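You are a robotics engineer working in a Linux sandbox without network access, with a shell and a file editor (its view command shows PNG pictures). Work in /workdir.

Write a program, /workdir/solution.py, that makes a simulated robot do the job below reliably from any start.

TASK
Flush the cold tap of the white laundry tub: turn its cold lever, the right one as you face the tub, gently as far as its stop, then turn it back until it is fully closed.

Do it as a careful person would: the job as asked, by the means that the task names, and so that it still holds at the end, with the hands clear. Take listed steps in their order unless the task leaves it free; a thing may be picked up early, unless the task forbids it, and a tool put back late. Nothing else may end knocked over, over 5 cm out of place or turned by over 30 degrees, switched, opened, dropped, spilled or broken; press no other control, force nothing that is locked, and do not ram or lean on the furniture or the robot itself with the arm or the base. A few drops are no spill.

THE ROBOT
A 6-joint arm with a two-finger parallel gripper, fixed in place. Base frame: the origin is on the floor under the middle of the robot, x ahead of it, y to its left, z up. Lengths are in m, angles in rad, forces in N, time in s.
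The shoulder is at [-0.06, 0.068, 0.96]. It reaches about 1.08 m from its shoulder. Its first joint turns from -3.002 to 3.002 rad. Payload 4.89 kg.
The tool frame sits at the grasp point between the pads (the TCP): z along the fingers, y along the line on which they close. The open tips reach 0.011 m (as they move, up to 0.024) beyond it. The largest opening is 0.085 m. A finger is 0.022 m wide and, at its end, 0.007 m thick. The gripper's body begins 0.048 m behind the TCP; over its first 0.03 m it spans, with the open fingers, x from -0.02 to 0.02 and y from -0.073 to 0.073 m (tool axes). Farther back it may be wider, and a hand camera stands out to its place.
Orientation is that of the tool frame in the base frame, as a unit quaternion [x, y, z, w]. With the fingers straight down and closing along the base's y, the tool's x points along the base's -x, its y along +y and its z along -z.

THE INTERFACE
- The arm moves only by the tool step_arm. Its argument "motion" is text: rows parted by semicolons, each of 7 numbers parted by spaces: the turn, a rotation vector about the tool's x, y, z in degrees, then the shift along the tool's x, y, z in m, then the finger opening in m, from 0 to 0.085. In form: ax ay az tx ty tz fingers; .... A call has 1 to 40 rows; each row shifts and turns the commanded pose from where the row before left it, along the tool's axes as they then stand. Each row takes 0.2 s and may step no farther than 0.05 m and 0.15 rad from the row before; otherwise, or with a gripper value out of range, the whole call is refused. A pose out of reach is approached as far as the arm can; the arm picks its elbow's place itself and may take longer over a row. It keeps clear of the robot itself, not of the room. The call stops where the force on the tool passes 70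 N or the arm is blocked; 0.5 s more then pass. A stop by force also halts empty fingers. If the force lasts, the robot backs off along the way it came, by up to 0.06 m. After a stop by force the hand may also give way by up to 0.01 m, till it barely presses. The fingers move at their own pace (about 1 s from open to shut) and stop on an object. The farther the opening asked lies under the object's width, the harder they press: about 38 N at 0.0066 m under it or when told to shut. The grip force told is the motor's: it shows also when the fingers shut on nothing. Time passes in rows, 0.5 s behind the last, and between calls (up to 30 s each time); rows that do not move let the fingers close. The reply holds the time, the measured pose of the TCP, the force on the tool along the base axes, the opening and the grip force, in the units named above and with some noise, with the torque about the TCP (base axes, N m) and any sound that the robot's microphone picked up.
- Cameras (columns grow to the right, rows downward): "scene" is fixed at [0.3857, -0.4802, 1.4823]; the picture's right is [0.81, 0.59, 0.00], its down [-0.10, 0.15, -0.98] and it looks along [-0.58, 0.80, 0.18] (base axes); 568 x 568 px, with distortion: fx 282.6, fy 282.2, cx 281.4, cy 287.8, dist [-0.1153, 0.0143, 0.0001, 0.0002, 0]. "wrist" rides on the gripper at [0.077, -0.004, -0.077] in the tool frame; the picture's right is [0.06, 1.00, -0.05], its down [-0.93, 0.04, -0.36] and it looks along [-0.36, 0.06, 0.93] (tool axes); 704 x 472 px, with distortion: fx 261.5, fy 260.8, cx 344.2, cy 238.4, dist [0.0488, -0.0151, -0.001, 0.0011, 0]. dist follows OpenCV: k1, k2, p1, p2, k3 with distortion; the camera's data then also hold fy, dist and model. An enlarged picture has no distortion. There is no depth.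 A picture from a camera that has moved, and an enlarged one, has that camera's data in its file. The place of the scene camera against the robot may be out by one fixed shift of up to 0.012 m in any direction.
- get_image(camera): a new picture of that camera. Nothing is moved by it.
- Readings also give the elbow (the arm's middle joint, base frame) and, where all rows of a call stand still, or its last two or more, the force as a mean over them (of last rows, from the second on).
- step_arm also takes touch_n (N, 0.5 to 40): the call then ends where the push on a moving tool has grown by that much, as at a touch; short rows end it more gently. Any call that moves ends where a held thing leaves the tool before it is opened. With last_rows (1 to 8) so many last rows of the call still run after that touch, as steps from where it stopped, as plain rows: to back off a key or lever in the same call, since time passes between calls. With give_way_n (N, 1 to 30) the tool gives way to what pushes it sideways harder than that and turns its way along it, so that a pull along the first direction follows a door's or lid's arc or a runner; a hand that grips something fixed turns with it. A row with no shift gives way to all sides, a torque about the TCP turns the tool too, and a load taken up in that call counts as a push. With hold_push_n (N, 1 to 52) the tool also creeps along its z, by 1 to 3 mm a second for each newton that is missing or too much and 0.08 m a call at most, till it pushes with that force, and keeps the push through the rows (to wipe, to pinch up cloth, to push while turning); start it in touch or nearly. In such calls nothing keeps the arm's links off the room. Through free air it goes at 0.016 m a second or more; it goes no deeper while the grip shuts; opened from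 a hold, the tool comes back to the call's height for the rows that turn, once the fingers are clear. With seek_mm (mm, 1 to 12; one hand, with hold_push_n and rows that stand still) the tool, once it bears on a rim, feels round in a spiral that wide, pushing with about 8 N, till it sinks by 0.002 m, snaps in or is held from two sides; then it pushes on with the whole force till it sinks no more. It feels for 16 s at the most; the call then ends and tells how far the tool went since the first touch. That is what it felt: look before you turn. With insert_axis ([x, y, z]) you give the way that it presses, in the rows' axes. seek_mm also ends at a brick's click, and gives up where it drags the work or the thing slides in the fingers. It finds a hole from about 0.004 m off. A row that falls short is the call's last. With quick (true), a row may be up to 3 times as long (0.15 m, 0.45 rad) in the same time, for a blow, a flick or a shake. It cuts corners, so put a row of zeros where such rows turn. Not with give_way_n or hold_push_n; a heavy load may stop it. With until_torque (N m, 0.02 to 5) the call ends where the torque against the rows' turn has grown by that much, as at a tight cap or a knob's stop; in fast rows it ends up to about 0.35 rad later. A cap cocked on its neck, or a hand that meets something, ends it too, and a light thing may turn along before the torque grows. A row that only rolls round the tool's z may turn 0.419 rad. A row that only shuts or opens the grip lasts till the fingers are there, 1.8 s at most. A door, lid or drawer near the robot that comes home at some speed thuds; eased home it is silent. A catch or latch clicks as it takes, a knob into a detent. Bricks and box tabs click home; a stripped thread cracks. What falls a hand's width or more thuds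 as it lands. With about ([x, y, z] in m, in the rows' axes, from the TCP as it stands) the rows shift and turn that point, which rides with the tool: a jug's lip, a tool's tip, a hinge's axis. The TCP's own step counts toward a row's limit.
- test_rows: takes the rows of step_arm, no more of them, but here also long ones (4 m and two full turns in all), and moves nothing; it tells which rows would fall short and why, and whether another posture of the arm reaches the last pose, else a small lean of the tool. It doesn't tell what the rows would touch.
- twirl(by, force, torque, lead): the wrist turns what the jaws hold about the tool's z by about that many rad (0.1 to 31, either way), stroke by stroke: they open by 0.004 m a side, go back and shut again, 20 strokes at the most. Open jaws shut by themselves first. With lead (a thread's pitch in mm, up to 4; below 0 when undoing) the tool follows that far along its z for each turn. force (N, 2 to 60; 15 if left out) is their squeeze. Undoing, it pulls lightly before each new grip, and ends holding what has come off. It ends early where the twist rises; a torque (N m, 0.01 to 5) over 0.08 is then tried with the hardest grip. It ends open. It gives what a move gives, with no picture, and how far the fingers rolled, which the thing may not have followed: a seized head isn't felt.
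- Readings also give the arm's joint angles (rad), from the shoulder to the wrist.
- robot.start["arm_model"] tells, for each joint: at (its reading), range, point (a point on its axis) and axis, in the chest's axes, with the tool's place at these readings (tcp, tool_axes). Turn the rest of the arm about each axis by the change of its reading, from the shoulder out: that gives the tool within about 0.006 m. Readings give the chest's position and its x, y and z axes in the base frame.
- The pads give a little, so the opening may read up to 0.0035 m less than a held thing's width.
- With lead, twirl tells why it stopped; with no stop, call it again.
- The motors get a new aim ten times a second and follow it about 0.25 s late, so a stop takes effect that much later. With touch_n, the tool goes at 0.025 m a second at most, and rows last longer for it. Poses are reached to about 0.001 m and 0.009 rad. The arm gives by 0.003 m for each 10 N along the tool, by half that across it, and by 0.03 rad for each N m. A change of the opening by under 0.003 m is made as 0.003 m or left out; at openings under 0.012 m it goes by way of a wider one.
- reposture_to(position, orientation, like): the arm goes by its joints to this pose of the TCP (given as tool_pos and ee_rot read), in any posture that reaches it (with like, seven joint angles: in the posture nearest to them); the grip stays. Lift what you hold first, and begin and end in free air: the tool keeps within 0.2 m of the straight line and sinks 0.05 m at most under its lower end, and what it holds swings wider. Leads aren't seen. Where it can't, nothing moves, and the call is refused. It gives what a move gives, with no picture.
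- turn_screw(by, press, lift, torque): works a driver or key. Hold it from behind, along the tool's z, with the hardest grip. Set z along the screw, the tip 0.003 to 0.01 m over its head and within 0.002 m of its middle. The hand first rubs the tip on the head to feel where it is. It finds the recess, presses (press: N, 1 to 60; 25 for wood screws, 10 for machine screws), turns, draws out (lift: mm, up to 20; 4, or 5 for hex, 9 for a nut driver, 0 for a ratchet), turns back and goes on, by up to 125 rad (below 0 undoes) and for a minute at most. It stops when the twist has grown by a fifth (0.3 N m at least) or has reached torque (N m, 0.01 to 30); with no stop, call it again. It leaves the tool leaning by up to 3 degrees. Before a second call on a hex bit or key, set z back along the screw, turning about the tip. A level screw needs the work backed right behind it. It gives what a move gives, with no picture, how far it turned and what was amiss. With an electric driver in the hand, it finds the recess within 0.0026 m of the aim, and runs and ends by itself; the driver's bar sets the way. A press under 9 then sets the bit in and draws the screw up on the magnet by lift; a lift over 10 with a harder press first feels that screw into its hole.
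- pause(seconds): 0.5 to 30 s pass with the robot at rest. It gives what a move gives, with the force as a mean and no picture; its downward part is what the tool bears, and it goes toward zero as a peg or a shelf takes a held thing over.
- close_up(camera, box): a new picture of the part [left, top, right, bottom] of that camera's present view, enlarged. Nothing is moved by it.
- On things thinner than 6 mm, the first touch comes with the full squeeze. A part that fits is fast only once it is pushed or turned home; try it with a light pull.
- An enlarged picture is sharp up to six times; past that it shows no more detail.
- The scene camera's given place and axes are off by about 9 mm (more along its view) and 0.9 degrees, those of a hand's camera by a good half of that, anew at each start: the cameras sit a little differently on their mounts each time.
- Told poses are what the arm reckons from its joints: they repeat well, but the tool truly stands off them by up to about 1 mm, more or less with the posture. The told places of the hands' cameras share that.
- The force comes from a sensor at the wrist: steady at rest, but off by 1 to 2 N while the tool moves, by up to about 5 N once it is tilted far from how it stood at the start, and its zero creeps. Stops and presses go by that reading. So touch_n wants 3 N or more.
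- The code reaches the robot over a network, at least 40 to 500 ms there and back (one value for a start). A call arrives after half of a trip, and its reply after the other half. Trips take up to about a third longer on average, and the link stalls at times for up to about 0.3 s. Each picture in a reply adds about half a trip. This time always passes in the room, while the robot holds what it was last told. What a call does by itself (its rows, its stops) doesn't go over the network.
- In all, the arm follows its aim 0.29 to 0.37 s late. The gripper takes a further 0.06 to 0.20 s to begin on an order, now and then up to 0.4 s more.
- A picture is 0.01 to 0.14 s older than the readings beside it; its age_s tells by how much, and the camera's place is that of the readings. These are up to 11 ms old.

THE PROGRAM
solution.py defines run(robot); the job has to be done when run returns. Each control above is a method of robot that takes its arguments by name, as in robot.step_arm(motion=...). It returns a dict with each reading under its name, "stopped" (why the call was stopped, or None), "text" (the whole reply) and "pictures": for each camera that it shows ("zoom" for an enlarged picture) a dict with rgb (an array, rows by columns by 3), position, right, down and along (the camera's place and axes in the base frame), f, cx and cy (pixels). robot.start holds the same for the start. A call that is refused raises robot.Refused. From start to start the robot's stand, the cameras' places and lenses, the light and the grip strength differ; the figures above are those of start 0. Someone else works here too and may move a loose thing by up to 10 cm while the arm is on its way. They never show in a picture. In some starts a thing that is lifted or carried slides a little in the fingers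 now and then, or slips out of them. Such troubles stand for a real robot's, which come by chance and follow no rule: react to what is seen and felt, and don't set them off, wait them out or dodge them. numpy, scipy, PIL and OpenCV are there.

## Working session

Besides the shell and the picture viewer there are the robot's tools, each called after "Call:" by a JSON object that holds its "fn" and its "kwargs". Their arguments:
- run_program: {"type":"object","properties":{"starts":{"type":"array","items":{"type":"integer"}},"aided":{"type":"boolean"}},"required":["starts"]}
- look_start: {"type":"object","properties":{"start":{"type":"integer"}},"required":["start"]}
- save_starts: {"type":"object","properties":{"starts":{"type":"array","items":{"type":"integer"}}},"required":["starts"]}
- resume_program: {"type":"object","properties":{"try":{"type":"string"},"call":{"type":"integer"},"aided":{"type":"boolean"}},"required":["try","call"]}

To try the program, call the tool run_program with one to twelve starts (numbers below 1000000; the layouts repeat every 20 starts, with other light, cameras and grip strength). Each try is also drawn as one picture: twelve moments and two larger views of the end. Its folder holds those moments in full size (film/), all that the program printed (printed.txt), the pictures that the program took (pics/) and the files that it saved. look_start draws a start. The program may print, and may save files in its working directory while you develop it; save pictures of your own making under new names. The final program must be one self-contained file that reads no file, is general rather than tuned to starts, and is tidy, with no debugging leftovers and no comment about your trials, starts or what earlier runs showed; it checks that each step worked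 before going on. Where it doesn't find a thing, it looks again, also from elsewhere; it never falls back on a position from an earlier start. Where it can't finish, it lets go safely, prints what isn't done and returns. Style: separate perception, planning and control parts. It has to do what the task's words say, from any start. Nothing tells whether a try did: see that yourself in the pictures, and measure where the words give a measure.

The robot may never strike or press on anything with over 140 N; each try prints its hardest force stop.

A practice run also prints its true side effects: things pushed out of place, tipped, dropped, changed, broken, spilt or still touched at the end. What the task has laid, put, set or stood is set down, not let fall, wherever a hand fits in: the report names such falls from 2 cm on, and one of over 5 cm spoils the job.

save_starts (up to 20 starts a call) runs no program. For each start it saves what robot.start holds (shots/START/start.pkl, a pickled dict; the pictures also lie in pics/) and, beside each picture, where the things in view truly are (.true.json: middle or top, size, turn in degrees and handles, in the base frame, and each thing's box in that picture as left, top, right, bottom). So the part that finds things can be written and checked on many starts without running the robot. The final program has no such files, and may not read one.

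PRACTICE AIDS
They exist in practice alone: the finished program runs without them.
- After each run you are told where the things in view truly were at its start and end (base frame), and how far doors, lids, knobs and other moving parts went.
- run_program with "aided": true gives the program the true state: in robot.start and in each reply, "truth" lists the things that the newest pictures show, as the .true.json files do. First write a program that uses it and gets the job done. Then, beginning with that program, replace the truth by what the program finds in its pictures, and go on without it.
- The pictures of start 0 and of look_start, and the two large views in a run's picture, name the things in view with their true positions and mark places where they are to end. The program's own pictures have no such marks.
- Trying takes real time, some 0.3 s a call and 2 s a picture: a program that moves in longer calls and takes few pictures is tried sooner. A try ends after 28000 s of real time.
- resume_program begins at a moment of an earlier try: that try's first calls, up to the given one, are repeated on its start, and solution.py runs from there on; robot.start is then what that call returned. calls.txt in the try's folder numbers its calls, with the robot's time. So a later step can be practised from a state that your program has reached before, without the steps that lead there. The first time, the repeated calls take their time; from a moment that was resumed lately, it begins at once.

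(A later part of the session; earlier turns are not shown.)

```bash
cd /workdir && cat main.py
```

```text
"""Flush the laundry tub's cold tap: turn its lever to the stop and back until it is closed.

The wrist camera finds the blue cap on the cold lever's axle; the tub's back edge gives the
axle's direction. The half-open fingers go over the end of the lever like a fork and lead it
along its arc. Both stops are felt by force and checked by eye.

Lever angles are in degrees from upright, positive toward the front of the tub.
"""
from dataclasses import dataclass, replace
from itertools import product

import cv2
import numpy as np
from scipy.ndimage import gaussian_filter1d
from scipy.optimize import least_squares
from scipy.spatial.transform import Rotation

UP = np.array([0.0, 0.0, 1.0])

# The make of tap (m, degrees).
CAP_DIAMETER = 0.0136
DECK_DROP = 0.05             # from the axle down to the tub's deck
ROD_INSET = 0.009            # from the cap along the axle to the foot of the lever's rod
ROD_LEAN = 0.135             # the rod's slope away from the spout
ROD_LENGTH = 0.085
ROD_RADII = (0.0052, 0.007)  # at its foot and its end
SHUT, OPEN = 0.0, 85.0       # about where its stops are


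class Trouble(Exception):
    """A step did not work."""


def unit(vector):
    return vector / np.linalg.norm(vector, axis=-1, keepdims=True)


def rotation(rotvec):
    return Rotation.from_rotvec(rotvec).as_matrix()


def turn_between(axes, other):
    """The rotation vector, in `axes`, that leads to `other`."""
    return Rotation.from_matrix(axes.T @ other).as_rotvec()


def heading(bearing):
    return np.array([np.cos(np.radians(bearing)), np.sin(np.radians(bearing)), 0.0])


@dataclass(frozen=True)
class Tap:
    """The cold lever's axle: its blue cap, and the way to the right as one faces the tub."""
    cap: np.ndarray
    right: np.ndarray

    @property
    def front(self):
        return np.cross(self.right, UP)

    def radial(self, angle):
        return np.cos(np.radians(angle)) * UP + np.sin(np.radians(angle)) * self.front

    def rod_point(self, angle, radius):
        return self.cap + (ROD_LEAN * radius - ROD_INSET) * self.right + radius * self.radial(angle)

    def angle_of(self, point):
        offset = point - self.cap
        return np.degrees(np.arctan2(offset @ self.front, offset @ UP))


# ----------------------------------------------------------------------------------------------
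# Perception
# ----------------------------------------------------------------------------------------------

MIN_BLUENESS = 0.25
MIN_DECK_CONTRAST = 0.035
MIN_ROD_CONTRAST = 0.035
SIGHT_SPREAD = 0.0004                               # of a line of sight at the cap (m)
MOUNT_SPREAD = np.array([0.003] * 3 + [0.006] * 3)  # of the camera's told place (m) and axes (rad)


@dataclass(frozen=True)
class View:
    """A picture of the wrist camera with its geometry."""
    rgb: np.ndarray
    position: np.ndarray
    axes: np.ndarray
    lens: np.ndarray
    dist: np.ndarray
    tool_axes: np.ndarray

    @classmethod
    def of(cls, picture, tool_axes):
        lens = np.array([[picture["f"], 0.0, picture["cx"]],
                         [0.0, picture.get("fy", picture["f"]), picture["cy"]],
                         [0.0, 0.0, 1.0]])
        axes = np.column_stack([picture["right"], picture["down"], picture["along"]])
        dist = np.array(picture.get("dist", np.zeros(5)), float)
        return cls(picture["rgb"], np.array(picture["position"]),
                   Rotation.from_matrix(axes).as_matrix(), lens, dist, tool_axes)

    def remounted(self, error):
        """This view with the camera shifted and turned by `error` (6 numbers, tool axes)."""
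        return replace(self, position=self.position + self.tool_axes @ error[:3],
                       axes=rotation(self.tool_axes @ error[3:]) @ self.axes)

    def ray(self, pixel):
        flat = cv2.undistortPoints(np.array([[pixel]], float), self.lens, self.dist)
        return unit(self.axes @ np.append(flat, 1.0))

    def colours_at(self, grid):
        """The log colours seen at a two-dimensional grid of points in the base frame."""
        local = (grid - self.position) @ self.axes
        x, y = np.moveaxis(local[..., :2] / np.maximum(local[..., 2:], 0.01), -1, 0)
        k1, k2, p1, p2, k3 = self.dist
        r2 = np.minimum(x * x + y * y, 4.0)
        gain = 1 + r2 * (k1 + r2 * (k2 + r2 * k3)) + 2 * (p1 * y + p2 * x)
        bent = np.dstack([x * gain + p2 * r2, y * gain + p1 * r2])
        pixels = (bent * np.diag(self.lens)[:2] + self.lens[:2, 2]).astype(np.float32)
        colours = cv2.remap(self.rgb, pixels, None, cv2.INTER_LINEAR,
                            borderMode=cv2.BORDER_REPLICATE)
        return np.log(colours.astype(float) + 10)


@dataclass(frozen=True)
class Spot:
    """A blue oval in a view; `span` is its long axis as an angle (rad)."""
    view: View
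    pixel: np.ndarray
    span: float

    def miss(self, point, mount_error):
        """A vector as long as the distance from this spot's line of sight to `point`."""
        view = self.view.remounted(mount_error)
        return np.cross(view.ray(self.pixel), point - view.position)

    def fits_cap_at(self, point, mount_error, tolerance):
        size = self.span * (point - self.view.position) @ self.view.ray(self.pixel)
        return (0.75 < size / CAP_DIAMETER < 1.3
                and np.linalg.norm(self.miss(point, mount_error)) < tolerance)


def blue_spots(view):
    """The deep blue ovals of a view, largest first, with thin reflections trimmed off."""
    red, green, blue = cv2.split(cv2.GaussianBlur(view.rgb.astype(np.float32), (0, 0), 0.8))
    blueness = (blue - np.maximum(red, green)) / (blue + 20)
    _, labels, stats, _ = cv2.connectedComponentsWithStats(np.uint8(blueness > MIN_BLUENESS))
    spots = []
    for label in 1 + np.flatnonzero(stats[1:, cv2.CC_STAT_AREA] >= 15):
        mask = np.pad(np.uint8(labels == label), 1)
        trim = 2 * int(0.45 * cv2.distanceTransform(mask, cv2.DIST_L2, 5).max()) + 1
        disc = cv2.getStructuringElement(cv2.MORPH_ELLIPSE, (trim, trim))
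        pixels = np.argwhere(cv2.morphologyEx(mask, cv2.MORPH_OPEN, disc))[:, ::-1] - 1
        variances, directions = np.linalg.eigh(np.cov(pixels.T) + np.eye(2) / 12)
        minor, major = 2 * np.sqrt(variances)
        if minor > 0.2 * major and len(pixels) > 0.85 * np.pi * minor * major:
            middle, half = pixels.mean(axis=0), major * directions[:, 1]
            span = np.linalg.norm(view.ray(middle + half) - view.ray(middle - half))
            spots.append(Spot(view, middle, span))
    return sorted(spots, key=lambda spot: -spot.span)


def triangulate(spots):
    rays = [spot.view.ray(spot.pixel) for spot in spots]
    across = [np.eye(3) - np.outer(ray, ray) for ray in rays]
    pull = sum(matrix @ spot.view.position for matrix, spot in zip(across, spots))
    return np.linalg.lstsq(sum(across), pull, rcond=None)[0]


def fit_cap_and_mount(spots):
    """The cap's place and the camera's mounting error, from views with the hand turned about.

    Sightings that disagree with the others are left out.
    """
    spots = list(spots)

    def misses(state):
        return np.array([spot.miss(state[:3], state[3:]) for spot in spots])

    def residuals(state):
        return np.append(misses(state) / SIGHT_SPREAD, state[3:] / MOUNT_SPREAD)

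    while len(spots) >= 5:
        guess = np.append(triangulate(spots), np.zeros(6))
        state = least_squares(residuals, guess, x_scale=0.001).x
        distances = np.linalg.norm(misses(state), axis=1)
        if distances.max() < 4 * SIGHT_SPREAD:
            return state[:3], state[3:]
        del spots[distances.argmax()]
    raise Trouble("too few views agree on the place of the cold lever's cap")


def deck_contrast(view, tap):
    """How clearly the white deck ends at the wall along a line parallel to this axle."""
    along = np.linspace(-0.08, 0.16, 49)[:, None, None]
    back = np.arange(0.015, 0.095, 0.001)[None, :, None]
    grid = tap.cap - DECK_DROP * UP + along * tap.right - back * tap.front
    whiteness = view.colours_at(grid).min(axis=2)
    return np.median(-gaussian_filter1d(whiteness, 1.5, axis=1, order=1), axis=0).max()


def align_with_deck(views, cap, bearings):
    """The tap at `cap` whose axle runs along the deck's back edge; None if there is no deck."""
    taps = [Tap(cap, heading(bearing)) for bearing in bearings]
    scores = [np.mean([deck_contrast(view, tap) for view in views]) for tap in taps]
    return taps[np.argmax(scores)] if max(scores) > MIN_DECK_CONTRAST else None


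def rod_contrast(view, tap, angle):
    """How clearly both sides of the rod's outline show where this lever angle puts them."""
    radii = np.linspace(0.28, 0.9, 27)[:, None, None] * ROD_LENGTH
    across = np.linspace(-1.6, 1.6, 41)
    middle = tap.rod_point(angle, radii)
    sideways = unit(np.cross(middle[-1] - middle[0], middle[0] - view.position))
    half_width = np.interp(radii, (0.0, ROD_LENGTH), ROD_RADII)
    strip = view.colours_at(middle + across[None, :, None] * half_width * sideways)
    edges = np.linalg.norm(np.median(gaussian_filter1d(strip, 1, axis=1, order=1), axis=0), axis=1)
    sides = [np.average(edges, weights=np.exp(-0.5 * ((across - side) / 0.12) ** 2))
             for side in (-1, 1)]
    return np.sqrt(np.prod(sides))


def lever_angle(views, tap):
    """The lever's angle on which all views agree."""
    angles = np.arange(SHUT - 10, OPEN + 15, 0.5)
    contrasts = np.array([[rod_contrast(view, tap, angle) for angle in angles] for view in views])
    scores = contrasts.prod(axis=0) ** (1 / len(views))
    if scores.max() < MIN_ROD_CONTRAST:
        raise Trouble("the cold lever cannot be made out")
    return angles[scores.argmax()]


# ----------------------------------------------------------------------------------------------
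# Planning (a pose is the TCP's position and the tool's axes as the columns of a matrix)
# ----------------------------------------------------------------------------------------------

REACH = 1.1
# Drawn-in places on the robot's working side: bearing and radius about its first joint, height.
REST = (92, 0.49, 1.17)
# Such places for the camera, each with the bearing along which it looks for the tap.
LOOKOUTS = (((92, 0.46, 1.15), 90), ((102, 0.49, 1.12), 80),
            ((100, 0.49, 1.18), 120), ((87, 0.45, 1.13), 115),
            ((94, 0.47, 1.18), 65), ((104, 0.49, 1.12), 60))
LOOKOUT_DIP = 0.55  # rad
# Camera places from the cap (right, front, up), each with a roll about the line of sight.
INSPECTIONS = (((0.20, 0.20, 0.12), 0), ((0.10, 0.23, 0.15), 45), ((0.17, 0.17, 0.15), -30),
               ((0.21, 0.13, 0.20), -90), ((0.13, 0.15, 0.21), -90))

FORK_RADIUS = 0.073       # where the rod passes the middle of the fork
FORK_AHEAD = 0.009        # the fork's middle, beyond the TCP
FORK_TILTS = (28.0, 57.0)  # the hand's tilt at SHUT and OPEN: clear of the wall and the tub's rim
FORK_LEAN = 0.21          # rad, away from the spout
FORK_WIDE, FORK_SNUG = 0.044, 0.032
FORK_LIFT = 0.06


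def straight_path(start, goal, step=0.03, turn=0.11):
    shift, rotvec = goal[0] - start[0], turn_between(start[1], goal[1])
    count = int(max(np.linalg.norm(shift) / step, np.linalg.norm(rotvec) / turn)) + 1
    return [(start[0] + share * shift, start[1] @ rotation(share * rotvec))
            for share in np.arange(1, count + 1) / count]


def bowed(path, column, bow):
    """The path with its middle moved away from the robot's column by `bow`."""
    swell = bow * np.sin(np.pi * np.arange(1, len(path) + 1) / len(path))
    return [(position + out * unit((position - column) * (1, 1, 0)), axes)
            for (position, axes), out in zip(path, swell)]


def place_about(column, bearing, radius, height):
    return column + radius * heading(bearing) + height * UP


def camera_pose(mount, eye, gaze, roll):
    """The tool's pose that has the camera look from `eye`; at no roll it is under the hand."""
    along = unit(gaze)
    down = rotation(np.radians(roll) * along) @ unit(UP - along[2] * along)
    axes = np.column_stack([np.cross(down, along), down, along]) @ mount[1].T
    return eye - axes @ mount[0], axes


def lookout_poses(mount, column):
    return [camera_pose(mount, place_about(column, *place),
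                        heading(bearing) - np.tan(LOOKOUT_DIP) * UP, 0)
            for place, bearing in LOOKOUTS]


def inspection_poses(mount, tap):
    target = tap.cap + ROD_LENGTH / 2 * UP
    poses = []
    for offset, roll in INSPECTIONS:
        eye = tap.cap + np.array(offset) @ [tap.right, tap.front, UP]
        poses.append(camera_pose(mount, eye, target - eye, roll))
    return poses


def fork_pose(tap, angle, lift=0.0):
    """One finger before and one behind the rod's end, the camera on the side off the spout."""
    tilt = np.interp(angle, (SHUT, OPEN), FORK_TILTS)
    z = -unit(tap.radial(tilt) + np.tan(FORK_LEAN) * tap.right)
    y = unit(np.cross(z, tap.right))
    middle = tap.rod_point(angle, FORK_RADIUS + lift)
    return middle - FORK_AHEAD * z, np.column_stack([np.cross(y, z), y, z])


def fork_arc(tap, start, end, step=2.0):
    count = int(abs(end - start) / step) + 1
    return [fork_pose(tap, angle) for angle in np.linspace(start, end, count + 1)[1:]]


def fork_angle(tap, pose):
    return tap.angle_of(pose[0] + FORK_AHEAD * pose[1][:, 2])


# ----------------------------------------------------------------------------------------------
# Control
# ----------------------------------------------------------------------------------------------

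ATTEMPTS = 3
STRIDE, INCH = 7.5, 1.0    # degrees a step: far from a stop, and near it
CREEP_ZONE = 4.0           # inching begins this far before a stop is due
OVERTRAVEL = 14.0          # and is given up this far behind it
EASE_OFF = 4.0             # the way back that takes the finger off a lever at its stop
STOP_RISE = (1.3, 6.0)     # a stop resists with this factor on the lever's drag, plus these N
MAX_PUSH = 55.0
BUMP = 6.0                 # N, where nothing is to be touched
SHUT_TOLERANCE, OPEN_TOLERANCE = 3.0, 8.0


class Arm:
    """Checked motions in the base frame, and the wrist camera."""

    def __init__(self, robot):
        self.robot = robot
        self.reading = robot.start
        self.opening = min(robot.start["opening"], 0.085)
        self.aim = position, axes = self.pose
        first_joint = np.array(robot.start["arm_model"]["point"][0]) @ robot.start["chest axes"]
        self.column = (robot.start["chest position"] + first_joint) * (1, 1, 0)
        view = View.of(robot.start["pictures"]["wrist"], axes)
        self.mount = axes.T @ (view.position - position), axes.T @ view.axes
        self.picture_size = view.rgb.shape[:2]

    @property
    def pose(self):
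        return (np.array(self.reading["tool_pos"]),
                Rotation.from_quat(self.reading["ee_rot"]).as_matrix())

    @property
    def force(self):
        return np.array(self.reading.get("mean force", self.reading["force"]))

    def look(self):
        picture = self.robot.get_image(camera="wrist")["pictures"]["wrist"]
        return View.of(picture, self.pose[1])

    def look_closely(self):
        """The middle of the camera's view, enlarged twice."""
        height, width = self.picture_size
        box = [width // 4, height // 4, 3 * width // 4, 3 * height // 4]
        picture = self.robot.close_up(camera="wrist", box=box)["pictures"]["zoom"]
        return View.of(picture, self.pose[1])

    def rows(self, path):
        """The path as steps from the commanded pose."""
        rows = []
        for (position, axes), (goal, goal_axes) in zip([self.aim] + path, path):
            numbers = [*np.degrees(turn_between(axes, goal_axes)),
                       *(axes.T @ (goal - position)), self.opening]
            rows.append(" ".join(f"{number:.5f}" for number in numbers))
        return "; ".join(rows)

    def follow(self, path, **guards):
        """Go along the path and settle; tell whether its end was reached."""
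        self.reading = self.robot.step_arm(motion=self.rows(path + path[-1:]), **guards)
        (position, axes), (goal, goal_axes) = self.pose, path[-1]
        arrived = (not self.reading["stopped"] and np.linalg.norm(goal - position) < 0.01
                   and np.linalg.norm(turn_between(axes, goal_axes)) < 0.1)
        self.aim = path[-1] if arrived else self.pose
        return arrived

    def travel(self, goal):
        """Go through free air, as close to the robot's own body as the arm can pass."""
        self.aim = self.pose
        for bow in (-0.01, 0.0, 0.025, 0.05):
            path = bowed(straight_path(self.aim, goal), self.column, bow)
            if "would fall short" not in self.robot.test_rows(motion=self.rows(path))["text"]:
                return self.follow(path)
        return False

    def feel_way_to(self, goal):
        return self.follow(straight_path(self.aim, goal, step=0.003), touch_n=BUMP)

    def set_opening(self, opening):
        self.opening = opening
        return self.follow([self.aim] * 4) and abs(self.reading["opening"] - opening) < 0.005


class Surveyor:
    """Takes the camera round and keeps what it has learned about the tap."""

    def __init__(self, arm):
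        self.arm = arm
        self.tap = None
        self.sightings = []
        self.mount_error = np.zeros(6)

    def search(self):
        """Look about until two views show a blue cap of the right size over a white deck."""
        earlier = []
        for pose in lookout_poses(self.arm.mount, self.arm.column):
            if not self.arm.travel(pose):
                continue
            spots = blue_spots(self.arm.look_closely())
            for pair in product(spots, earlier):
                cap = triangulate(pair)
                if (np.linalg.norm((cap - self.arm.column)[:2]) < REACH
                        and all(spot.fits_cap_at(cap, self.mount_error, 0.006) for spot in pair)):
                    self.tap = align_with_deck([spot.view for spot in pair], cap, range(360))
                    if self.tap:
                        self.sightings = list(pair)
                        return
            earlier += spots
        raise Trouble("the cold lever's blue cap was not found")

    def inspect(self):
        """Measure the tap from close by; return the lever's angle."""
        views = []
        for pose in inspection_poses(self.arm.mount, self.tap):
            if self.arm.travel(pose):
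                views.append(self.arm.look_closely())
                self.sightings += [spot for spot in blue_spots(views[-1])
                                   if spot.fits_cap_at(self.tap.cap, self.mount_error, 0.04)][:1]
        if len(views) < 3:
            raise Trouble("the camera cannot be brought near the tap")
        cap, self.mount_error = fit_cap_and_mount(self.sightings)
        views = [view.remounted(self.mount_error) for view in views]
        bearing = np.degrees(np.arctan2(self.tap.right[1], self.tap.right[0]))
        tap = align_with_deck(views, cap, bearing + np.arange(-6, 6, 0.25))
        if tap is None:
            raise Trouble("the tub's back edge cannot be made out")
        self.tap = tap
        return lever_angle(views, tap)

    def glance(self):
        """The lever's angle as seen from where the hand is."""
        return lever_angle([self.arm.look().remounted(self.mount_error)], self.tap)


class Fork:
    """The fingers as a fork over the end of the lever."""

    def __init__(self, arm):
        self.arm = arm
        self.tap = None
        self.free_force = np.zeros(3)
        self.drags = []

    @property
    def angle(self):
        return fork_angle(self.tap, self.arm.aim)

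    def approach(self, tap, angle):
        self.tap = tap
        if not (self.arm.set_opening(FORK_WIDE)
                and self.arm.travel(fork_pose(tap, angle, FORK_LIFT))):
            raise Trouble("the hand cannot get over the lever")

    def engage(self):
        self.free_force = self.arm.force
        if not (self.arm.feel_way_to(fork_pose(self.tap, self.angle))
                and self.arm.set_opening(FORK_SNUG)):
            raise Trouble("the fingers met something on their way over the lever")

    def stop_force(self):
        """The resistance that tells a stop from the drag which the lever has lately shown."""
        if len(self.drags) < 3:
            return MAX_PUSH
        return min(STOP_RISE[0] * max(self.drags[-3:]) + STOP_RISE[1], MAX_PUSH)

    def turn_to_stop(self, stop):
        """Lead the lever toward SHUT or OPEN until it resists, then take the load off it."""
        sense = 1 if stop == OPEN else -1
        resistance = 0.0
        for _ in range(60):
            left = sense * (stop - self.angle)
            if left < -OVERTRAVEL:
                break
            step = np.clip(left - CREEP_ZONE, INCH, STRIDE)
            limit = self.stop_force()
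            self.arm.follow(fork_arc(self.tap, self.angle, self.angle + sense * step),
                            touch_n=float(np.clip(limit - resistance, 8, 25)))
            tangent = sense * self.tap.radial(self.angle + 90)
            resistance = (self.free_force - self.arm.force) @ tangent
            if resistance > limit:
                self.arm.follow(fork_arc(self.tap, self.angle, self.angle - sense * EASE_OFF))
                return left < 2 * CREEP_ZONE
            if step > INCH:
                self.drags.append(max(resistance, 0.0))
        return False

    def release(self):
        """Open the fingers and draw them off along the rod."""
        self.arm.set_opening(FORK_WIDE)
        clear = fork_pose(self.tap, max(self.angle, SHUT), FORK_LIFT)
        if not any(self.arm.feel_way_to(clear) for _ in range(2)):
            raise Trouble("the fingers do not come off the lever")


class Flush:
    """The job, and how far it has got."""

    def __init__(self, robot):
        self.arm = Arm(robot)
        self.surveyor = Surveyor(self.arm)
        self.fork = Fork(self.arm)
        self.rest = place_about(self.arm.column, *REST), self.arm.pose[1]
        self.opened = self.closed = False

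    def attempt(self):
        self.surveyor.search()
        angle = self.surveyor.inspect()
        self.fork.approach(self.surveyor.tap, angle)
        try:
            self.fork.engage()
            if not self.opened and self.fork.turn_to_stop(OPEN):
                self.opened = abs(self.surveyor.glance() - OPEN) < OPEN_TOLERANCE
            seated = self.fork.turn_to_stop(SHUT)
        finally:
            self.fork.release()
        self.closed = abs(self.surveyor.inspect() - SHUT) < SHUT_TOLERANCE and seated


def run(robot):
    job = Flush(robot)
    job.arm.travel(job.rest)
    job.attempt()
    job.arm.travel(job.rest)
    print(job.opened, job.closed)
```

```bash
cd /workdir && cat hook.py && ls runs && ls runs/009_start1 && cat runs/009_start1/steps.txt | cut -c1-260 | head -150
```

```text
# ---- development hook
import pickle as _pk, time as _tm
_LOG=[]
_la=lever_angle
def lever_angle(views,tap):
    _LOG.append(([{k:getattr(v,k) for k in v.__dataclass_fields__} for v in views],tap.cap,tap.right))
    _pk.dump(_LOG,open('log.pkl','wb'))
    a=_la(views,tap);print('seen',a,'n',len(views),'pivot',np.round(tap.cap-.032*tap.right,4),'u',np.round(tap.right[:2],3),'score %.3f'%np.exp(np.mean([np.log(rod_contrast(v,tap,a)) for v in views])));return a
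_fo=Arm.follow
_F=open('steps.txt','w');_S={'fork':None,'peak':0}
def _follow(self,path,**g):
    ok=_fo(self,path,**g);fk=_S['fork'];_S['peak']=max(_S['peak'],np.linalg.norm(self.force))
    s='%.1f ok=%s %s err %.1f op %.4f'%(self.reading['clock'],ok,g,1e3*np.linalg.norm(self.pose[0]-path[-1][0]),self.reading['opening'])
    if fk: s+=' aim %.1f at %.1f F %s'%(fk.angle,fork_angle(fk.tap,self.pose),np.round(np.array([fk.tap.radial(fk.angle+90),fk.tap.radial(fk.angle),fk.tap.right])@(self.force-fk.free_force),1))
    print(s,self.reading['stopped'],file=_F,flush=True)
    if not ok: print('NOT ARRIVED',s,self.reading['stopped'])
    return ok
Arm.follow=_follow
_ts=Fork.turn_to_stop
def _turn(self,stop):
    _S['fork']=self;_S['peak']=0;n=len(self.drags);r=_ts(self,stop)
    print('turn',stop,r,'eased to %.1f peak %.1f now %.1f'%(self.angle,_S['peak'],np.linalg.norm(self.arm.force-self.free_force)),'drag',np.round(self.drags[n:]).astype(int));return r
Fork.turn_to_stop=_turn
002_start0
003_start0
005_start0
005_start12
005_start14
005_start15
005_start16
005_start19
005_start2
005_start23
005_start3
005_start4
005_start6
005_start9
006_start4
007_start4
008_start12
008_start15
008_start16
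008_start19
008_start2
008_start23
008_start4
008_start6
009_start1
009_start16
009_start2006
009_start3002
calls.txt
film
film.png
log.pkl
pics
printed.txt
solution.py
steps.txt
2.3 ok=True {} err 0.2 op 0.0851 None
6.4 ok=True {} err 0.7 op 0.0851 None
8.3 ok=True {} err 0.4 op 0.0851 None
10.7 ok=True {} err 0.9 op 0.0851 None
13.8 ok=True {} err 1.1 op 0.0851 None
17.9 ok=True {} err 0.8 op 0.0851 None
21.4 ok=True {} err 0.6 op 0.0851 None
23.5 ok=True {} err 0.5 op 0.0851 None
26.6 ok=True {} err 0.5 op 0.0446 None
28.9 ok=True {} err 0.5 op 0.0446 None
34.3 ok=True {'touch_n': 6.0} err 1.0 op 0.0446 None
36.5 ok=True {} err 0.9 op 0.0323 None
38.3 ok=True {'touch_n': 25.0} err 3.6 op 0.0327 aim 7.0 at 4.2 F [-13.9  -1.7  -4.1] None
40.1 ok=True {'touch_n': 25.0} err 7.0 op 0.0333 aim 14.5 at 9.1 F [-21.8  -2.9  -6.1] None
41.9 ok=True {'touch_n': 25.0} err 6.9 op 0.0337 aim 22.0 at 16.7 F [-22.7  -1.   -5.9] None
43.7 ok=True {'touch_n': 12.819157249986095} err 8.3 op 0.0337 aim 29.5 at 23.4 F [-22.7  -1.7  -6. ] None
45.5 ok=True {'touch_n': 12.843388324907643} err 9.2 op 0.0337 aim 37.0 at 30.3 F [-23.   -1.3  -4.7] None
47.3 ok=False {'touch_n': 12.899077166245505} err 10.3 op 0.0337 aim 37.3 at 37.3 F [-23.6   3.7  -4.5] None
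49.1 ok=True {'touch_n': 13.071463907671756} err 6.4 op 0.0340 aim 44.8 at 42.9 F [-26.   12.3  -2.8] None
50.9 ok=True {'touch_n': 13.807380363616321} err 7.9 op 0.0340 aim 52.3 at 50.2 F [-26.1  11.7  -4.4] None
52.7 ok=True {'touch_n': 13.82719220040033} err 9.1 op 0.0340 aim 59.8 at 56.7 F [-29.1  11.4  -3.6] None
54.5 ok=False {'touch_n': 14.741603858859602} err 11.2 op 0.0343 aim 62.3 at 62.3 F [-31.6  12.4  -3.1] None
55.9 ok=False {'touch_n': 15.494777010726317} err 10.9 op 0.0323 aim 62.7 at 62.7 F [-2.7 -2.1 -0.6] stopped in row 3: the force on the tool changed by as much as was asked; the commanded pose now lies on the row's line, as far along as the tool got
57.8 ok=True {'touch_n': 25.0} err 9.2 op 0.0333 aim 70.2 at 63.6 F [-17.9   1.2  -2.3] None
59.8 ok=False {'touch_n': 25.0} err 15.4 op 0.0340 aim 65.8 at 65.8 F [-30.6   1.7  -3.2] None
61.6 ok=True {'touch_n': 15.176245879318785} err 5.8 op 0.0343 aim 73.3 at 72.2 F [-33.    8.1  -4.3] None
63.4 ok=True {'touch_n': 15.88588154597003} err 7.1 op 0.0340 aim 80.8 at 79.9 F [-32.4   8.1  -5.4] None
64.6 ok=True {'touch_n': 16.416457464415473} err 7.5 op 0.0340 aim 81.8 at 81.0 F [-32.    8.4  -3.3] None
65.8 ok=True {'touch_n': 16.81479216374087} err 7.7 op 0.0340 aim 82.8 at 81.2 F [-33.1   7.9  -3.1] None
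67.0 ok=True {'touch_n': 15.762106134409628} err 8.0 op 0.0340 aim 83.8 at 81.9 F [-32.7   8.3  -3.1] None
68.2 ok=True {'touch_n': 16.1419374375865} err 7.9 op 0.0340 aim 84.8 at 83.7 F [-32.4   7.7  -3.7] None
69.4 ok=True {'touch_n': 16.399148244709274} err 8.1 op 0.0340 aim 85.8 at 84.9 F [-32.1   8.2  -3.1] None
70.6 ok=True {'touch_n': 16.752602852204063} err 8.4 op 0.0340 aim 86.8 at 85.7 F [-31.8   7.   -3.3] None
71.8 ok=True {'touch_n': 17.077662270869858} err 8.8 op 0.0340 aim 87.8 at 86.5 F [-31.9   8.1  -5.2] None
73.0 ok=True {'touch_n': 16.923258143587752} err 8.7 op 0.0340 aim 88.8 at 87.7 F [-32.2   9.1  -2.2] None
74.2 ok=True {'touch_n': 16.619234341779368} err 9.0 op 0.0340 aim 89.8 at 87.8 F [-33.5   8.4  -1.9] None
75.4 ok=True {'touch_n': 15.364984634000812} err 9.4 op 0.0340 aim 90.8 at 87.8 F [-35.6   7.8  -1.9] None
76.7 ok=True {'touch_n': 13.223661167083314} err 10.0 op 0.0343 aim 91.8 at 88.0 F [-39.    6.8  -1.8] None
77.8 ok=False {'touch_n': 9.803706644859162} err 10.9 op 0.0343 aim 88.0 at 88.0 F [-40.7   7.3  -4.6] None
79.0 ok=False {'touch_n': 8.168533629499606} err 8.5 op 0.0323 aim 87.4 at 87.4 F [-5.3  0.   1.8] stopped in row 2: the force on the tool changed by as much as was asked; the commanded pose now lies on the row's line, as far along as the tool got
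80.3 ok=True {'touch_n': 25.0} err 3.1 op 0.0323 aim 88.4 at 87.1 F [-8.   5.7 -1. ] None
81.5 ok=True {'touch_n': 25.0} err 3.7 op 0.0327 aim 89.4 at 87.3 F [-9.8  5.3  0.2] None
82.7 ok=True {'touch_n': 25.0} err 4.6 op 0.0327 aim 90.4 at 87.4 F [-12.1   5.2   0.2] None
83.9 ok=True {'touch_n': 25.0} err 5.6 op 0.0327 aim 91.4 at 87.5 F [-14.1   5.1   0.1] None
85.1 ok=True {'touch_n': 25.0} err 6.7 op 0.0333 aim 92.4 at 87.6 F [-15.7   4.5   0.2] None
86.3 ok=True {'touch_n': 25.0} err 7.7 op 0.0333 aim 93.4 at 87.7 F [-18.9   4.3   0.4] None
87.5 ok=True {'touch_n': 25.0} err 8.7 op 0.0333 aim 94.4 at 87.8 F [-20.8   3.6   0.5] None
88.8 ok=True {'touch_n': 25.0} err 9.9 op 0.0337 aim 95.4 at 87.9 F [-22.6   2.9   0.6] None
90.0 ok=False {'touch_n': 25.0} err 11.1 op 0.0337 aim 87.9 at 87.9 F [-24.1   7.5  -1. ] None
91.2 ok=True {'touch_n': 24.69893058412334} err 3.1 op 0.0337 aim 88.9 at 87.6 F [-28.2  12.6  -1. ] None
92.4 ok=True {'touch_n': 20.677555914622545} err 3.8 op 0.0337 aim 89.9 at 87.8 F [-30.2  11.8  -1. ] None
93.6 ok=True {'touch_n': 18.660969449348894} err 4.8 op 0.0340 aim 90.9 at 87.8 F [-31.9  11.4  -0.7] None
94.8 ok=True {'touch_n': 16.95684599491949} err 5.8 op 0.0340 aim 91.9 at 87.9 F [-33.6  10.8  -0.9] None
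96.0 ok=True {'touch_n': 15.265348728176342} err 6.8 op 0.0340 aim 92.9 at 88.0 F [-35.3   9.9  -1. ] None
97.2 ok=True {'touch_n': 13.492066756505395} err 7.8 op 0.0343 aim 93.9 at 88.1 F [-39.2   8.8  -1. ] None
98.3 ok=True {'touch_n': 9.651614101257657} err 8.8 op 0.0343 aim 94.9 at 88.3 F [-41.2   7.9  -1.1] None
99.6 ok=True {'touch_n': 8.0} err 10.0 op 0.0343 aim 95.9 at 88.3 F [-43.1   7.   -1.1] None
100.8 ok=False {'touch_n': 8.0} err 11.2 op 0.0347 aim 88.4 at 88.4 F [-43.5  12.4  -1.4] None
102.1 ok=True {'touch_n': 8.0} err 3.2 op 0.0347 aim 89.4 at 88.2 F [-47.9  17.2  -1.9] None
103.3 ok=True {'touch_n': 8.0} err 3.9 op 0.0347 aim 90.4 at 88.3 F [-49.4  16.3  -1.6] None
105.0 ok=True {} err 3.5 op 0.0343 aim 86.4 at 87.8 F [-40.   21.8   1.2] None
107.0 ok=True {'touch_n': 25.0} err 8.7 op 0.0337 aim 78.9 at 85.8 F [-24.4  25.    0.8] None
109.5 ok=False {'touch_n': 25.0} err 15.1 op 0.0347 aim 83.4 at 83.4 F [-11.3  23.3   0.8] None
111.7 ok=False {'touch_n': 25.0} err 12.8 op 0.0320 aim 84.1 at 84.1 F [ 1.3  1.2 -0.8] stopped in row 5: the held thing left the tool; the commanded pose is now the measured one
113.6 ok=False {'touch_n': 8.0} err 4.2 op 0.0320 aim 79.8 at 79.8 F [ 1.6  0.2 -0.8] stopped in row 5: the force on the tool changed by as much as was asked; the commanded pose now lies on the row's line, as far along as the tool got
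115.0 ok=False {'touch_n': 8.0} err 9.8 op 0.0320 aim 79.8 at 79.8 F [ 2.5 -1.1 -3.9] stopped in row 4: the force on the tool changed by as much as was asked; the commanded pose now lies on the row's line, as far along as the tool got
116.3 ok=False {'touch_n': 8.0} err 9.4 op 0.0320 aim 79.6 at 79.6 F [ 2.6 -2.1 -1.1] stopped in row 3: the force on the tool changed by as much as was asked; the commanded pose now lies on the row's line, as far along as the tool got
117.7 ok=False {'touch_n': 8.0} err 9.4 op 0.0320 aim 79.3 at 79.3 F [ 1.9 -1.  -3.1] stopped in row 4: the force on the tool changed by as much as was asked; the commanded pose now lies on the row's line, as far along as the tool got
119.0 ok=False {'touch_n': 8.0} err 9.7 op 0.0320 aim 79.1 at 79.1 F [ 1.6  0.7 -1.3] stopped in row 4: the force on the tool changed by as much as was asked; the commanded pose now lies on the row's line, as far along as the tool got
120.3 ok=False {'touch_n': 8.0} err 9.8 op 0.0320 aim 79.1 at 79.1 F [1.6 2.3 1.5] stopped in row 3: the force on the tool changed by as much as was asked; the commanded pose now lies on the row's line, as far along as the tool got
121.7 ok=False {'touch_n': 8.0} err 9.8 op 0.0323 aim 79.1 at 79.1 F [2.5 2.5 1.7] stopped in row 4: the force on the tool changed by as much as was asked; the commanded pose now lies on the row's line, as far along as the tool got
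123.0 ok=False {'touch_n': 8.0} err 9.9 op 0.0323 aim 79.2 at 79.2 F [2.5 3.5 1.7] stopped in row 3: the force on the tool changed by as much as was asked; the commanded pose now lies on the row's line, as far along as the tool got
124.3 ok=False {'touch_n': 8.0} err 9.9 op 0.0320 aim 79.2 at 79.2 F [ 1.4  4.3 -0.1] stopped in row 3: the force on the tool changed by as much as was asked; the commanded pose now lies on the row's line, as far along as the tool got
125.6 ok=False {'touch_n': 8.0} err 9.9 op 0.0323 aim 79.3 at 79.3 F [ 2.6  4.5 -0.2] stopped in row 3: the force on the tool changed by as much as was asked; the commanded pose now lies on the row's line, as far along as the tool got
127.1 ok=False {'touch_n': 8.0} err 9.8 op 0.0323 aim 79.4 at 79.4 F [ 2.5  3.  -2.3] stopped in row 4: the force on the tool changed by as much as was asked; the commanded pose now lies on the row's line, as far along as the tool got
128.5 ok=False {'touch_n': 8.0} err 9.7 op 0.0320 aim 79.4 at 79.4 F [ 2.2  1.7 -2.3] stopped in row 4: the force on the tool changed by as much as was asked; the commanded pose now lies on the row's line, as far along as the tool got
129.9 ok=False {'touch_n': 8.0} err 9.7 op 0.0320 aim 79.4 at 79.4 F [ 2.4  1.7 -3. ] stopped in row 4: the force on the tool changed by as much as was asked; the commanded pose now lies on the row's line, as far along as the tool got
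131.2 ok=False {'touch_n': 8.0} err 9.7 op 0.0320 aim 79.4 at 79.4 F [ 2.1  0.9 -4.7] stopped in row 4: the force on the tool changed by as much as was asked; the commanded pose now lies on the row's line, as far along as the tool got
132.5 ok=False {'touch_n': 8.0} err 9.7 op 0.0320 aim 79.4 at 79.4 F [ 2.1  0.9 -4.4] stopped in row 3: the force on the tool changed by as much as was asked; the commanded pose now lies on the row's line, as far along as the tool got
133.9 ok=False {'touch_n': 8.0} err 9.7 op 0.0320 aim 79.5 at 79.5 F [ 1.1 -0.8 -3. ] stopped in row 4: the force on the tool changed by as much as was asked; the commanded pose now lies on the row's line, as far along as the tool got
135.3 ok=False {'touch_n': 8.0} err 9.7 op 0.0320 aim 79.4 at 79.4 F [ 1.5  0.9 -1.2] stopped in row 4: the force on the tool changed by as much as was asked; the commanded pose now lies on the row's line, as far along as the tool got
136.6 ok=False {'touch_n': 8.0} err 9.7 op 0.0320 aim 79.3 at 79.3 F [ 1.4 -0.8  0.6] stopped in row 4: the force on the tool changed by as much as was asked; the commanded pose now lies on the row's line, as far along as the tool got
138.0 ok=False {'touch_n': 8.0} err 9.6 op 0.0320 aim 79.2 at 79.2 F [1.1 0.4 0.7] stopped in row 3: the force on the tool changed by as much as was asked; the commanded pose now lies on the row's line, as far along as the tool got
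139.4 ok=False {'touch_n': 8.0} err 9.7 op 0.0320 aim 79.2 at 79.2 F [ 1.5 -0.  -0.7] stopped in row 4: the force on the tool changed by as much as was asked; the commanded pose now lies on the row's line, as far along as the tool got
140.7 ok=False {'touch_n': 8.0} err 9.7 op 0.0320 aim 79.2 at 79.2 F [ 2.   0.2 -0.7] stopped in row 4: the force on the tool changed by as much as was asked; the commanded pose now lies on the row's line, as far along as the tool got
142.1 ok=False {'touch_n': 8.0} err 9.7 op 0.0320 aim 79.1 at 79.1 F [ 2.4  0.6 -0.8] stopped in row 4: the force on the tool changed by as much as was asked; the commanded pose now lies on the row's line, as far along as the tool got
143.5 ok=False {'touch_n': 8.0} err 9.7 op 0.0320 aim 79.1 at 79.1 F [ 1.6  0.  -3.7] stopped in row 4: the force on the tool changed by as much as was asked; the commanded pose now lies on the row's line, as far along as the tool got
144.9 ok=False {'touch_n': 8.0} err 9.8 op 0.0320 aim 79.2 at 79.2 F [ 2.  -0.4 -2.9] stopped in row 4: the force on the tool changed by as much as was asked; the commanded pose now lies on the row's line, as far along as the tool got
146.2 ok=False {'touch_n': 8.0} err 9.4 op 0.0320 aim 79.0 at 79.0 F [ 1.   1.5 -2.9] stopped in row 4: the force on the tool changed by as much as was asked; the commanded pose now lies on the row's line, as far along as the tool got
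147.7 ok=False {'touch_n': 8.0} err 9.7 op 0.0320 aim 79.0 at 79.0 F [ 2.   0.8 -2.4] stopped in row 4: the force on the tool changed by as much as was asked; the commanded pose now lies on the row's line, as far along as the tool got
149.1 ok=False {'touch_n': 8.0} err 9.6 op 0.0320 aim 78.9 at 78.9 F [ 2.2  0.8 -0.7] stopped in row 4: the force on the tool changed by as much as was asked; the commanded pose now lies on the row's line, as far along as the tool got
150.5 ok=False {'touch_n': 8.0} err 9.6 op 0.0320 aim 78.8 at 78.8 F [ 2.   1.1 -1. ] stopped in row 4: the force on the tool changed by as much as was asked; the commanded pose now lies on the row's line, as far along as the tool got
151.8 ok=False {'touch_n': 8.0} err 9.7 op 0.0320 aim 78.7 at 78.7 F [2.2 2.3 2. ] stopped in row 3: the force on the tool changed by as much as was asked; the commanded pose now lies on the row's line, as far along as the tool got
153.2 ok=False {'touch_n': 8.0} err 9.9 op 0.0320 aim 78.8 at 78.8 F [1.8 2.9 1.8] stopped in row 4: the force on the tool changed by as much as was asked; the commanded pose now lies on the row's line, as far along as the tool got
154.5 ok=False {'touch_n': 8.0} err 9.7 op 0.0323 aim 78.8 at 78.8 F [1.8 2.9 1.4] stopped in row 4: the force on the tool changed by as much as was asked; the commanded pose now lies on the row's line, as far along as the tool got
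155.9 ok=False {'touch_n': 8.0} err 9.8 op 0.0320 aim 79.0 at 79.0 F [2.1 2.7 2.3] stopped in row 4: the force on the tool changed by as much as was asked; the commanded pose now lies on the row's line, as far along as the tool got
157.3 ok=False {'touch_n': 8.0} err 9.6 op 0.0320 aim 78.9 at 78.9 F [ 2.4  0.9 -0.5] stopped in row 4: the force on the tool changed by as much as was asked; the commanded pose now lies on the row's line, as far along as the tool got
158.8 ok=False {'touch_n': 8.0} err 9.7 op 0.0320 aim 78.9 at 78.9 F [ 1.7  1.2 -1. ] stopped in row 4: the force on the tool changed by as much as was asked; the commanded pose now lies on the row's line, as far along as the tool got
160.2 ok=False {'touch_n': 8.0} err 9.7 op 0.0320 aim 78.9 at 78.9 F [ 3.1  1.1 -0.6] stopped in row 4: the force on the tool changed by as much as was asked; the commanded pose now lies on the row's line, as far along as the tool got
161.7 ok=False {'touch_n': 8.0} err 9.6 op 0.0320 aim 78.8 at 78.8 F [ 2.4  0.4 -1.6] stopped in row 4: the force on the tool changed by as much as was asked; the commanded pose now lies on the row's line, as far along as the tool got
163.1 ok=False {'touch_n': 8.0} err 9.7 op 0.0320 aim 78.8 at 78.8 F [ 2.3  0.7 -0.9] stopped in row 4: the force on the tool changed by as much as was asked; the commanded pose now lies on the row's line, as far along as the tool got
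164.4 ok=False {'touch_n': 8.0} err 9.7 op 0.0320 aim 78.8 at 78.8 F [ 2.3 -0.6 -3.3] stopped in row 4: the force on the tool changed by as much as was asked; the commanded pose now lies on the row's line, as far along as the tool got
165.8 ok=False {'touch_n': 8.0} err 9.5 op 0.0320 aim 78.7 at 78.7 F [ 2.5  0.3 -0.9] stopped in row 4: the force on the tool changed by as much as was asked; the commanded pose now lies on the row's line, as far along as the tool got
167.2 ok=False {'touch_n': 8.0} err 9.7 op 0.0320 aim 78.7 at 78.7 F [ 2.3  0.  -4. ] stopped in row 4: the force on the tool changed by as much as was asked; the commanded pose now lies on the row's line, as far along as the tool got
168.5 ok=False {'touch_n': 8.0} err 9.6 op 0.0320 aim 78.6 at 78.6 F [ 2.5  0.7 -0.2] stopped in row 3: the force on the tool changed by as much as was asked; the commanded pose now lies on the row's line, as far along as the tool got
169.9 ok=False {'touch_n': 8.0} err 9.8 op 0.0320 aim 78.6 at 78.6 F [ 2.   0.  -0.7] stopped in row 4: the force on the tool changed by as much as was asked; the commanded pose now lies on the row's line, as far along as the tool got
171.2 ok=False {'touch_n': 8.0} err 9.7 op 0.0320 aim 78.6 at 78.6 F [ 1.2 -0.9 -0.1] stopped in row 4: the force on the tool changed by as much as was asked; the commanded pose now lies on the row's line, as far along as the tool got
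172.5 ok=False {'touch_n': 8.0} err 9.4 op 0.0320 aim 78.3 at 78.3 F [2.1 1.6 1.6] stopped in row 3: the force on the tool changed by as much as was asked; the commanded pose now lies on the row's line, as far along as the tool got
173.9 ok=False {'touch_n': 8.0} err 9.9 op 0.0320 aim 78.4 at 78.4 F [ 1.4  0.6 -1.1] stopped in row 4: the force on the tool changed by as much as was asked; the commanded pose now lies on the row's line, as far along as the tool got
175.2 ok=False {'touch_n': 8.0} err 9.7 op 0.0323 aim 78.3 at 78.3 F [2.4 4.  0.6] stopped in row 3: the force on the tool changed by as much as was asked; the commanded pose now lies on the row's line, as far along as the tool got
176.6 ok=False {'touch_n': 8.0} err 9.8 op 0.0323 aim 78.3 at 78.3 F [2.2 4.  0.1] stopped in row 4: the force on the tool changed by as much as was asked; the commanded pose now lies on the row's line, as far along as the tool got
178.0 ok=False {'touch_n': 8.0} err 9.9 op 0.0320 aim 78.4 at 78.4 F [1.8 3.6 0.3] stopped in row 4: the force on the tool changed by as much as was asked; the commanded pose now lies on the row's line, as far along as the tool got
179.3 ok=False {'touch_n': 8.0} err 9.7 op 0.0320 aim 78.4 at 78.4 F [ 2.1  0.7 -0.7] stopped in row 4: the force on the tool changed by as much as was asked; the commanded pose now lies on the row's line, as far along as the tool got
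180.7 ok=False {'touch_n': 8.0} err 9.7 op 0.0320 aim 78.3 at 78.3 F [ 2.7  2.2 -2.1] stopped in row 4: the force on the tool changed by as much as was asked; the commanded pose now lies on the row's line, as far along as the tool got
182.1 ok=False {'touch_n': 8.0} err 9.7 op 0.0320 aim 78.2 at 78.2 F [ 2.6  3.  -1.9] stopped in row 4: the force on the tool changed by as much as was asked; the commanded pose now lies on the row's line, as far along as the tool got
183.5 ok=False {'touch_n': 8.0} err 9.8 op 0.0323 aim 78.2 at 78.2 F [ 3.1  2.7 -2.4] stopped in row 4: the force on the tool changed by as much as was asked; the commanded pose now lies on the row's line, as far along as the tool got
185.0 ok=False {'touch_n': 8.0} err 9.7 op 0.0320 aim 78.2 at 78.2 F [ 2.4  2.4 -2.5] stopped in row 4: the force on the tool changed by as much as was asked; the commanded pose now lies on the row's line, as far along as the tool got
186.3 ok=False {'touch_n': 8.0} err 9.7 op 0.0320 aim 78.2 at 78.2 F [ 1.7  3.3 -3.6] stopped in row 4: the force on the tool changed by as much as was asked; the commanded pose now lies on the row's line, as far along as the tool got
187.8 ok=False {'touch_n': 8.335470273512595} err 9.8 op 0.0320 aim 78.3 at 78.3 F [ 2.2  1.1 -0.9] stopped in row 4: the force on the tool changed by as much as was asked; the commanded pose now lies on the row's line, as far along as the tool got
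189.1 ok=False {'touch_n': 8.0} err 9.7 op 0.0320 aim 78.1 at 78.1 F [ 2.4  0.5 -0.9] stopped in row 4: the force on the tool changed by as much as was asked; the commanded pose now lies on the row's line, as far along as the tool got
190.5 ok=False {'touch_n': 8.0} err 9.9 op 0.0320 aim 78.3 at 78.3 F [ 2.1  0.4 -1.4] stopped in row 4: the force on the tool changed by as much as was asked; the commanded pose now lies on the row's line, as far along as the tool got
192.7 ok=True {} err 1.0 op 0.0439 aim 78.3 at 78.4 F [-0.4 -0.6 -1.4] None
197.9 ok=True {'touch_n': 6.0} err 0.9 op 0.0439 aim 78.3 at 78.0 F [-0.6 -1.  -1.5] None
201.5 ok=True {} err 1.1 op 0.0439 aim 44.4 at 44.4 F [-1.1  0.  -1. ] None
204.6 ok=True {} err 0.4 op 0.0439 aim 47.0 at 47.0 F [-1.7 -0.2 -0.6] None
208.8 ok=True {} err 1.1 op 0.0439 aim 35.6 at 35.5 F [-0.6  0.4 -1.2] None
212.3 ok=True {} err 0.8 op 0.0439 aim 33.3 at 33.2 F [-1.   0.5 -0.8] None
214.4 ok=True {} err 0.7 op 0.0439 aim 33.3 at 33.4 F [-0.9  0.1 -0.8] None
221.4 ok=True {} err 0.7 op 0.0439 aim 41.1 at 40.9 F [-0.2 -1.2  0.7] None
```

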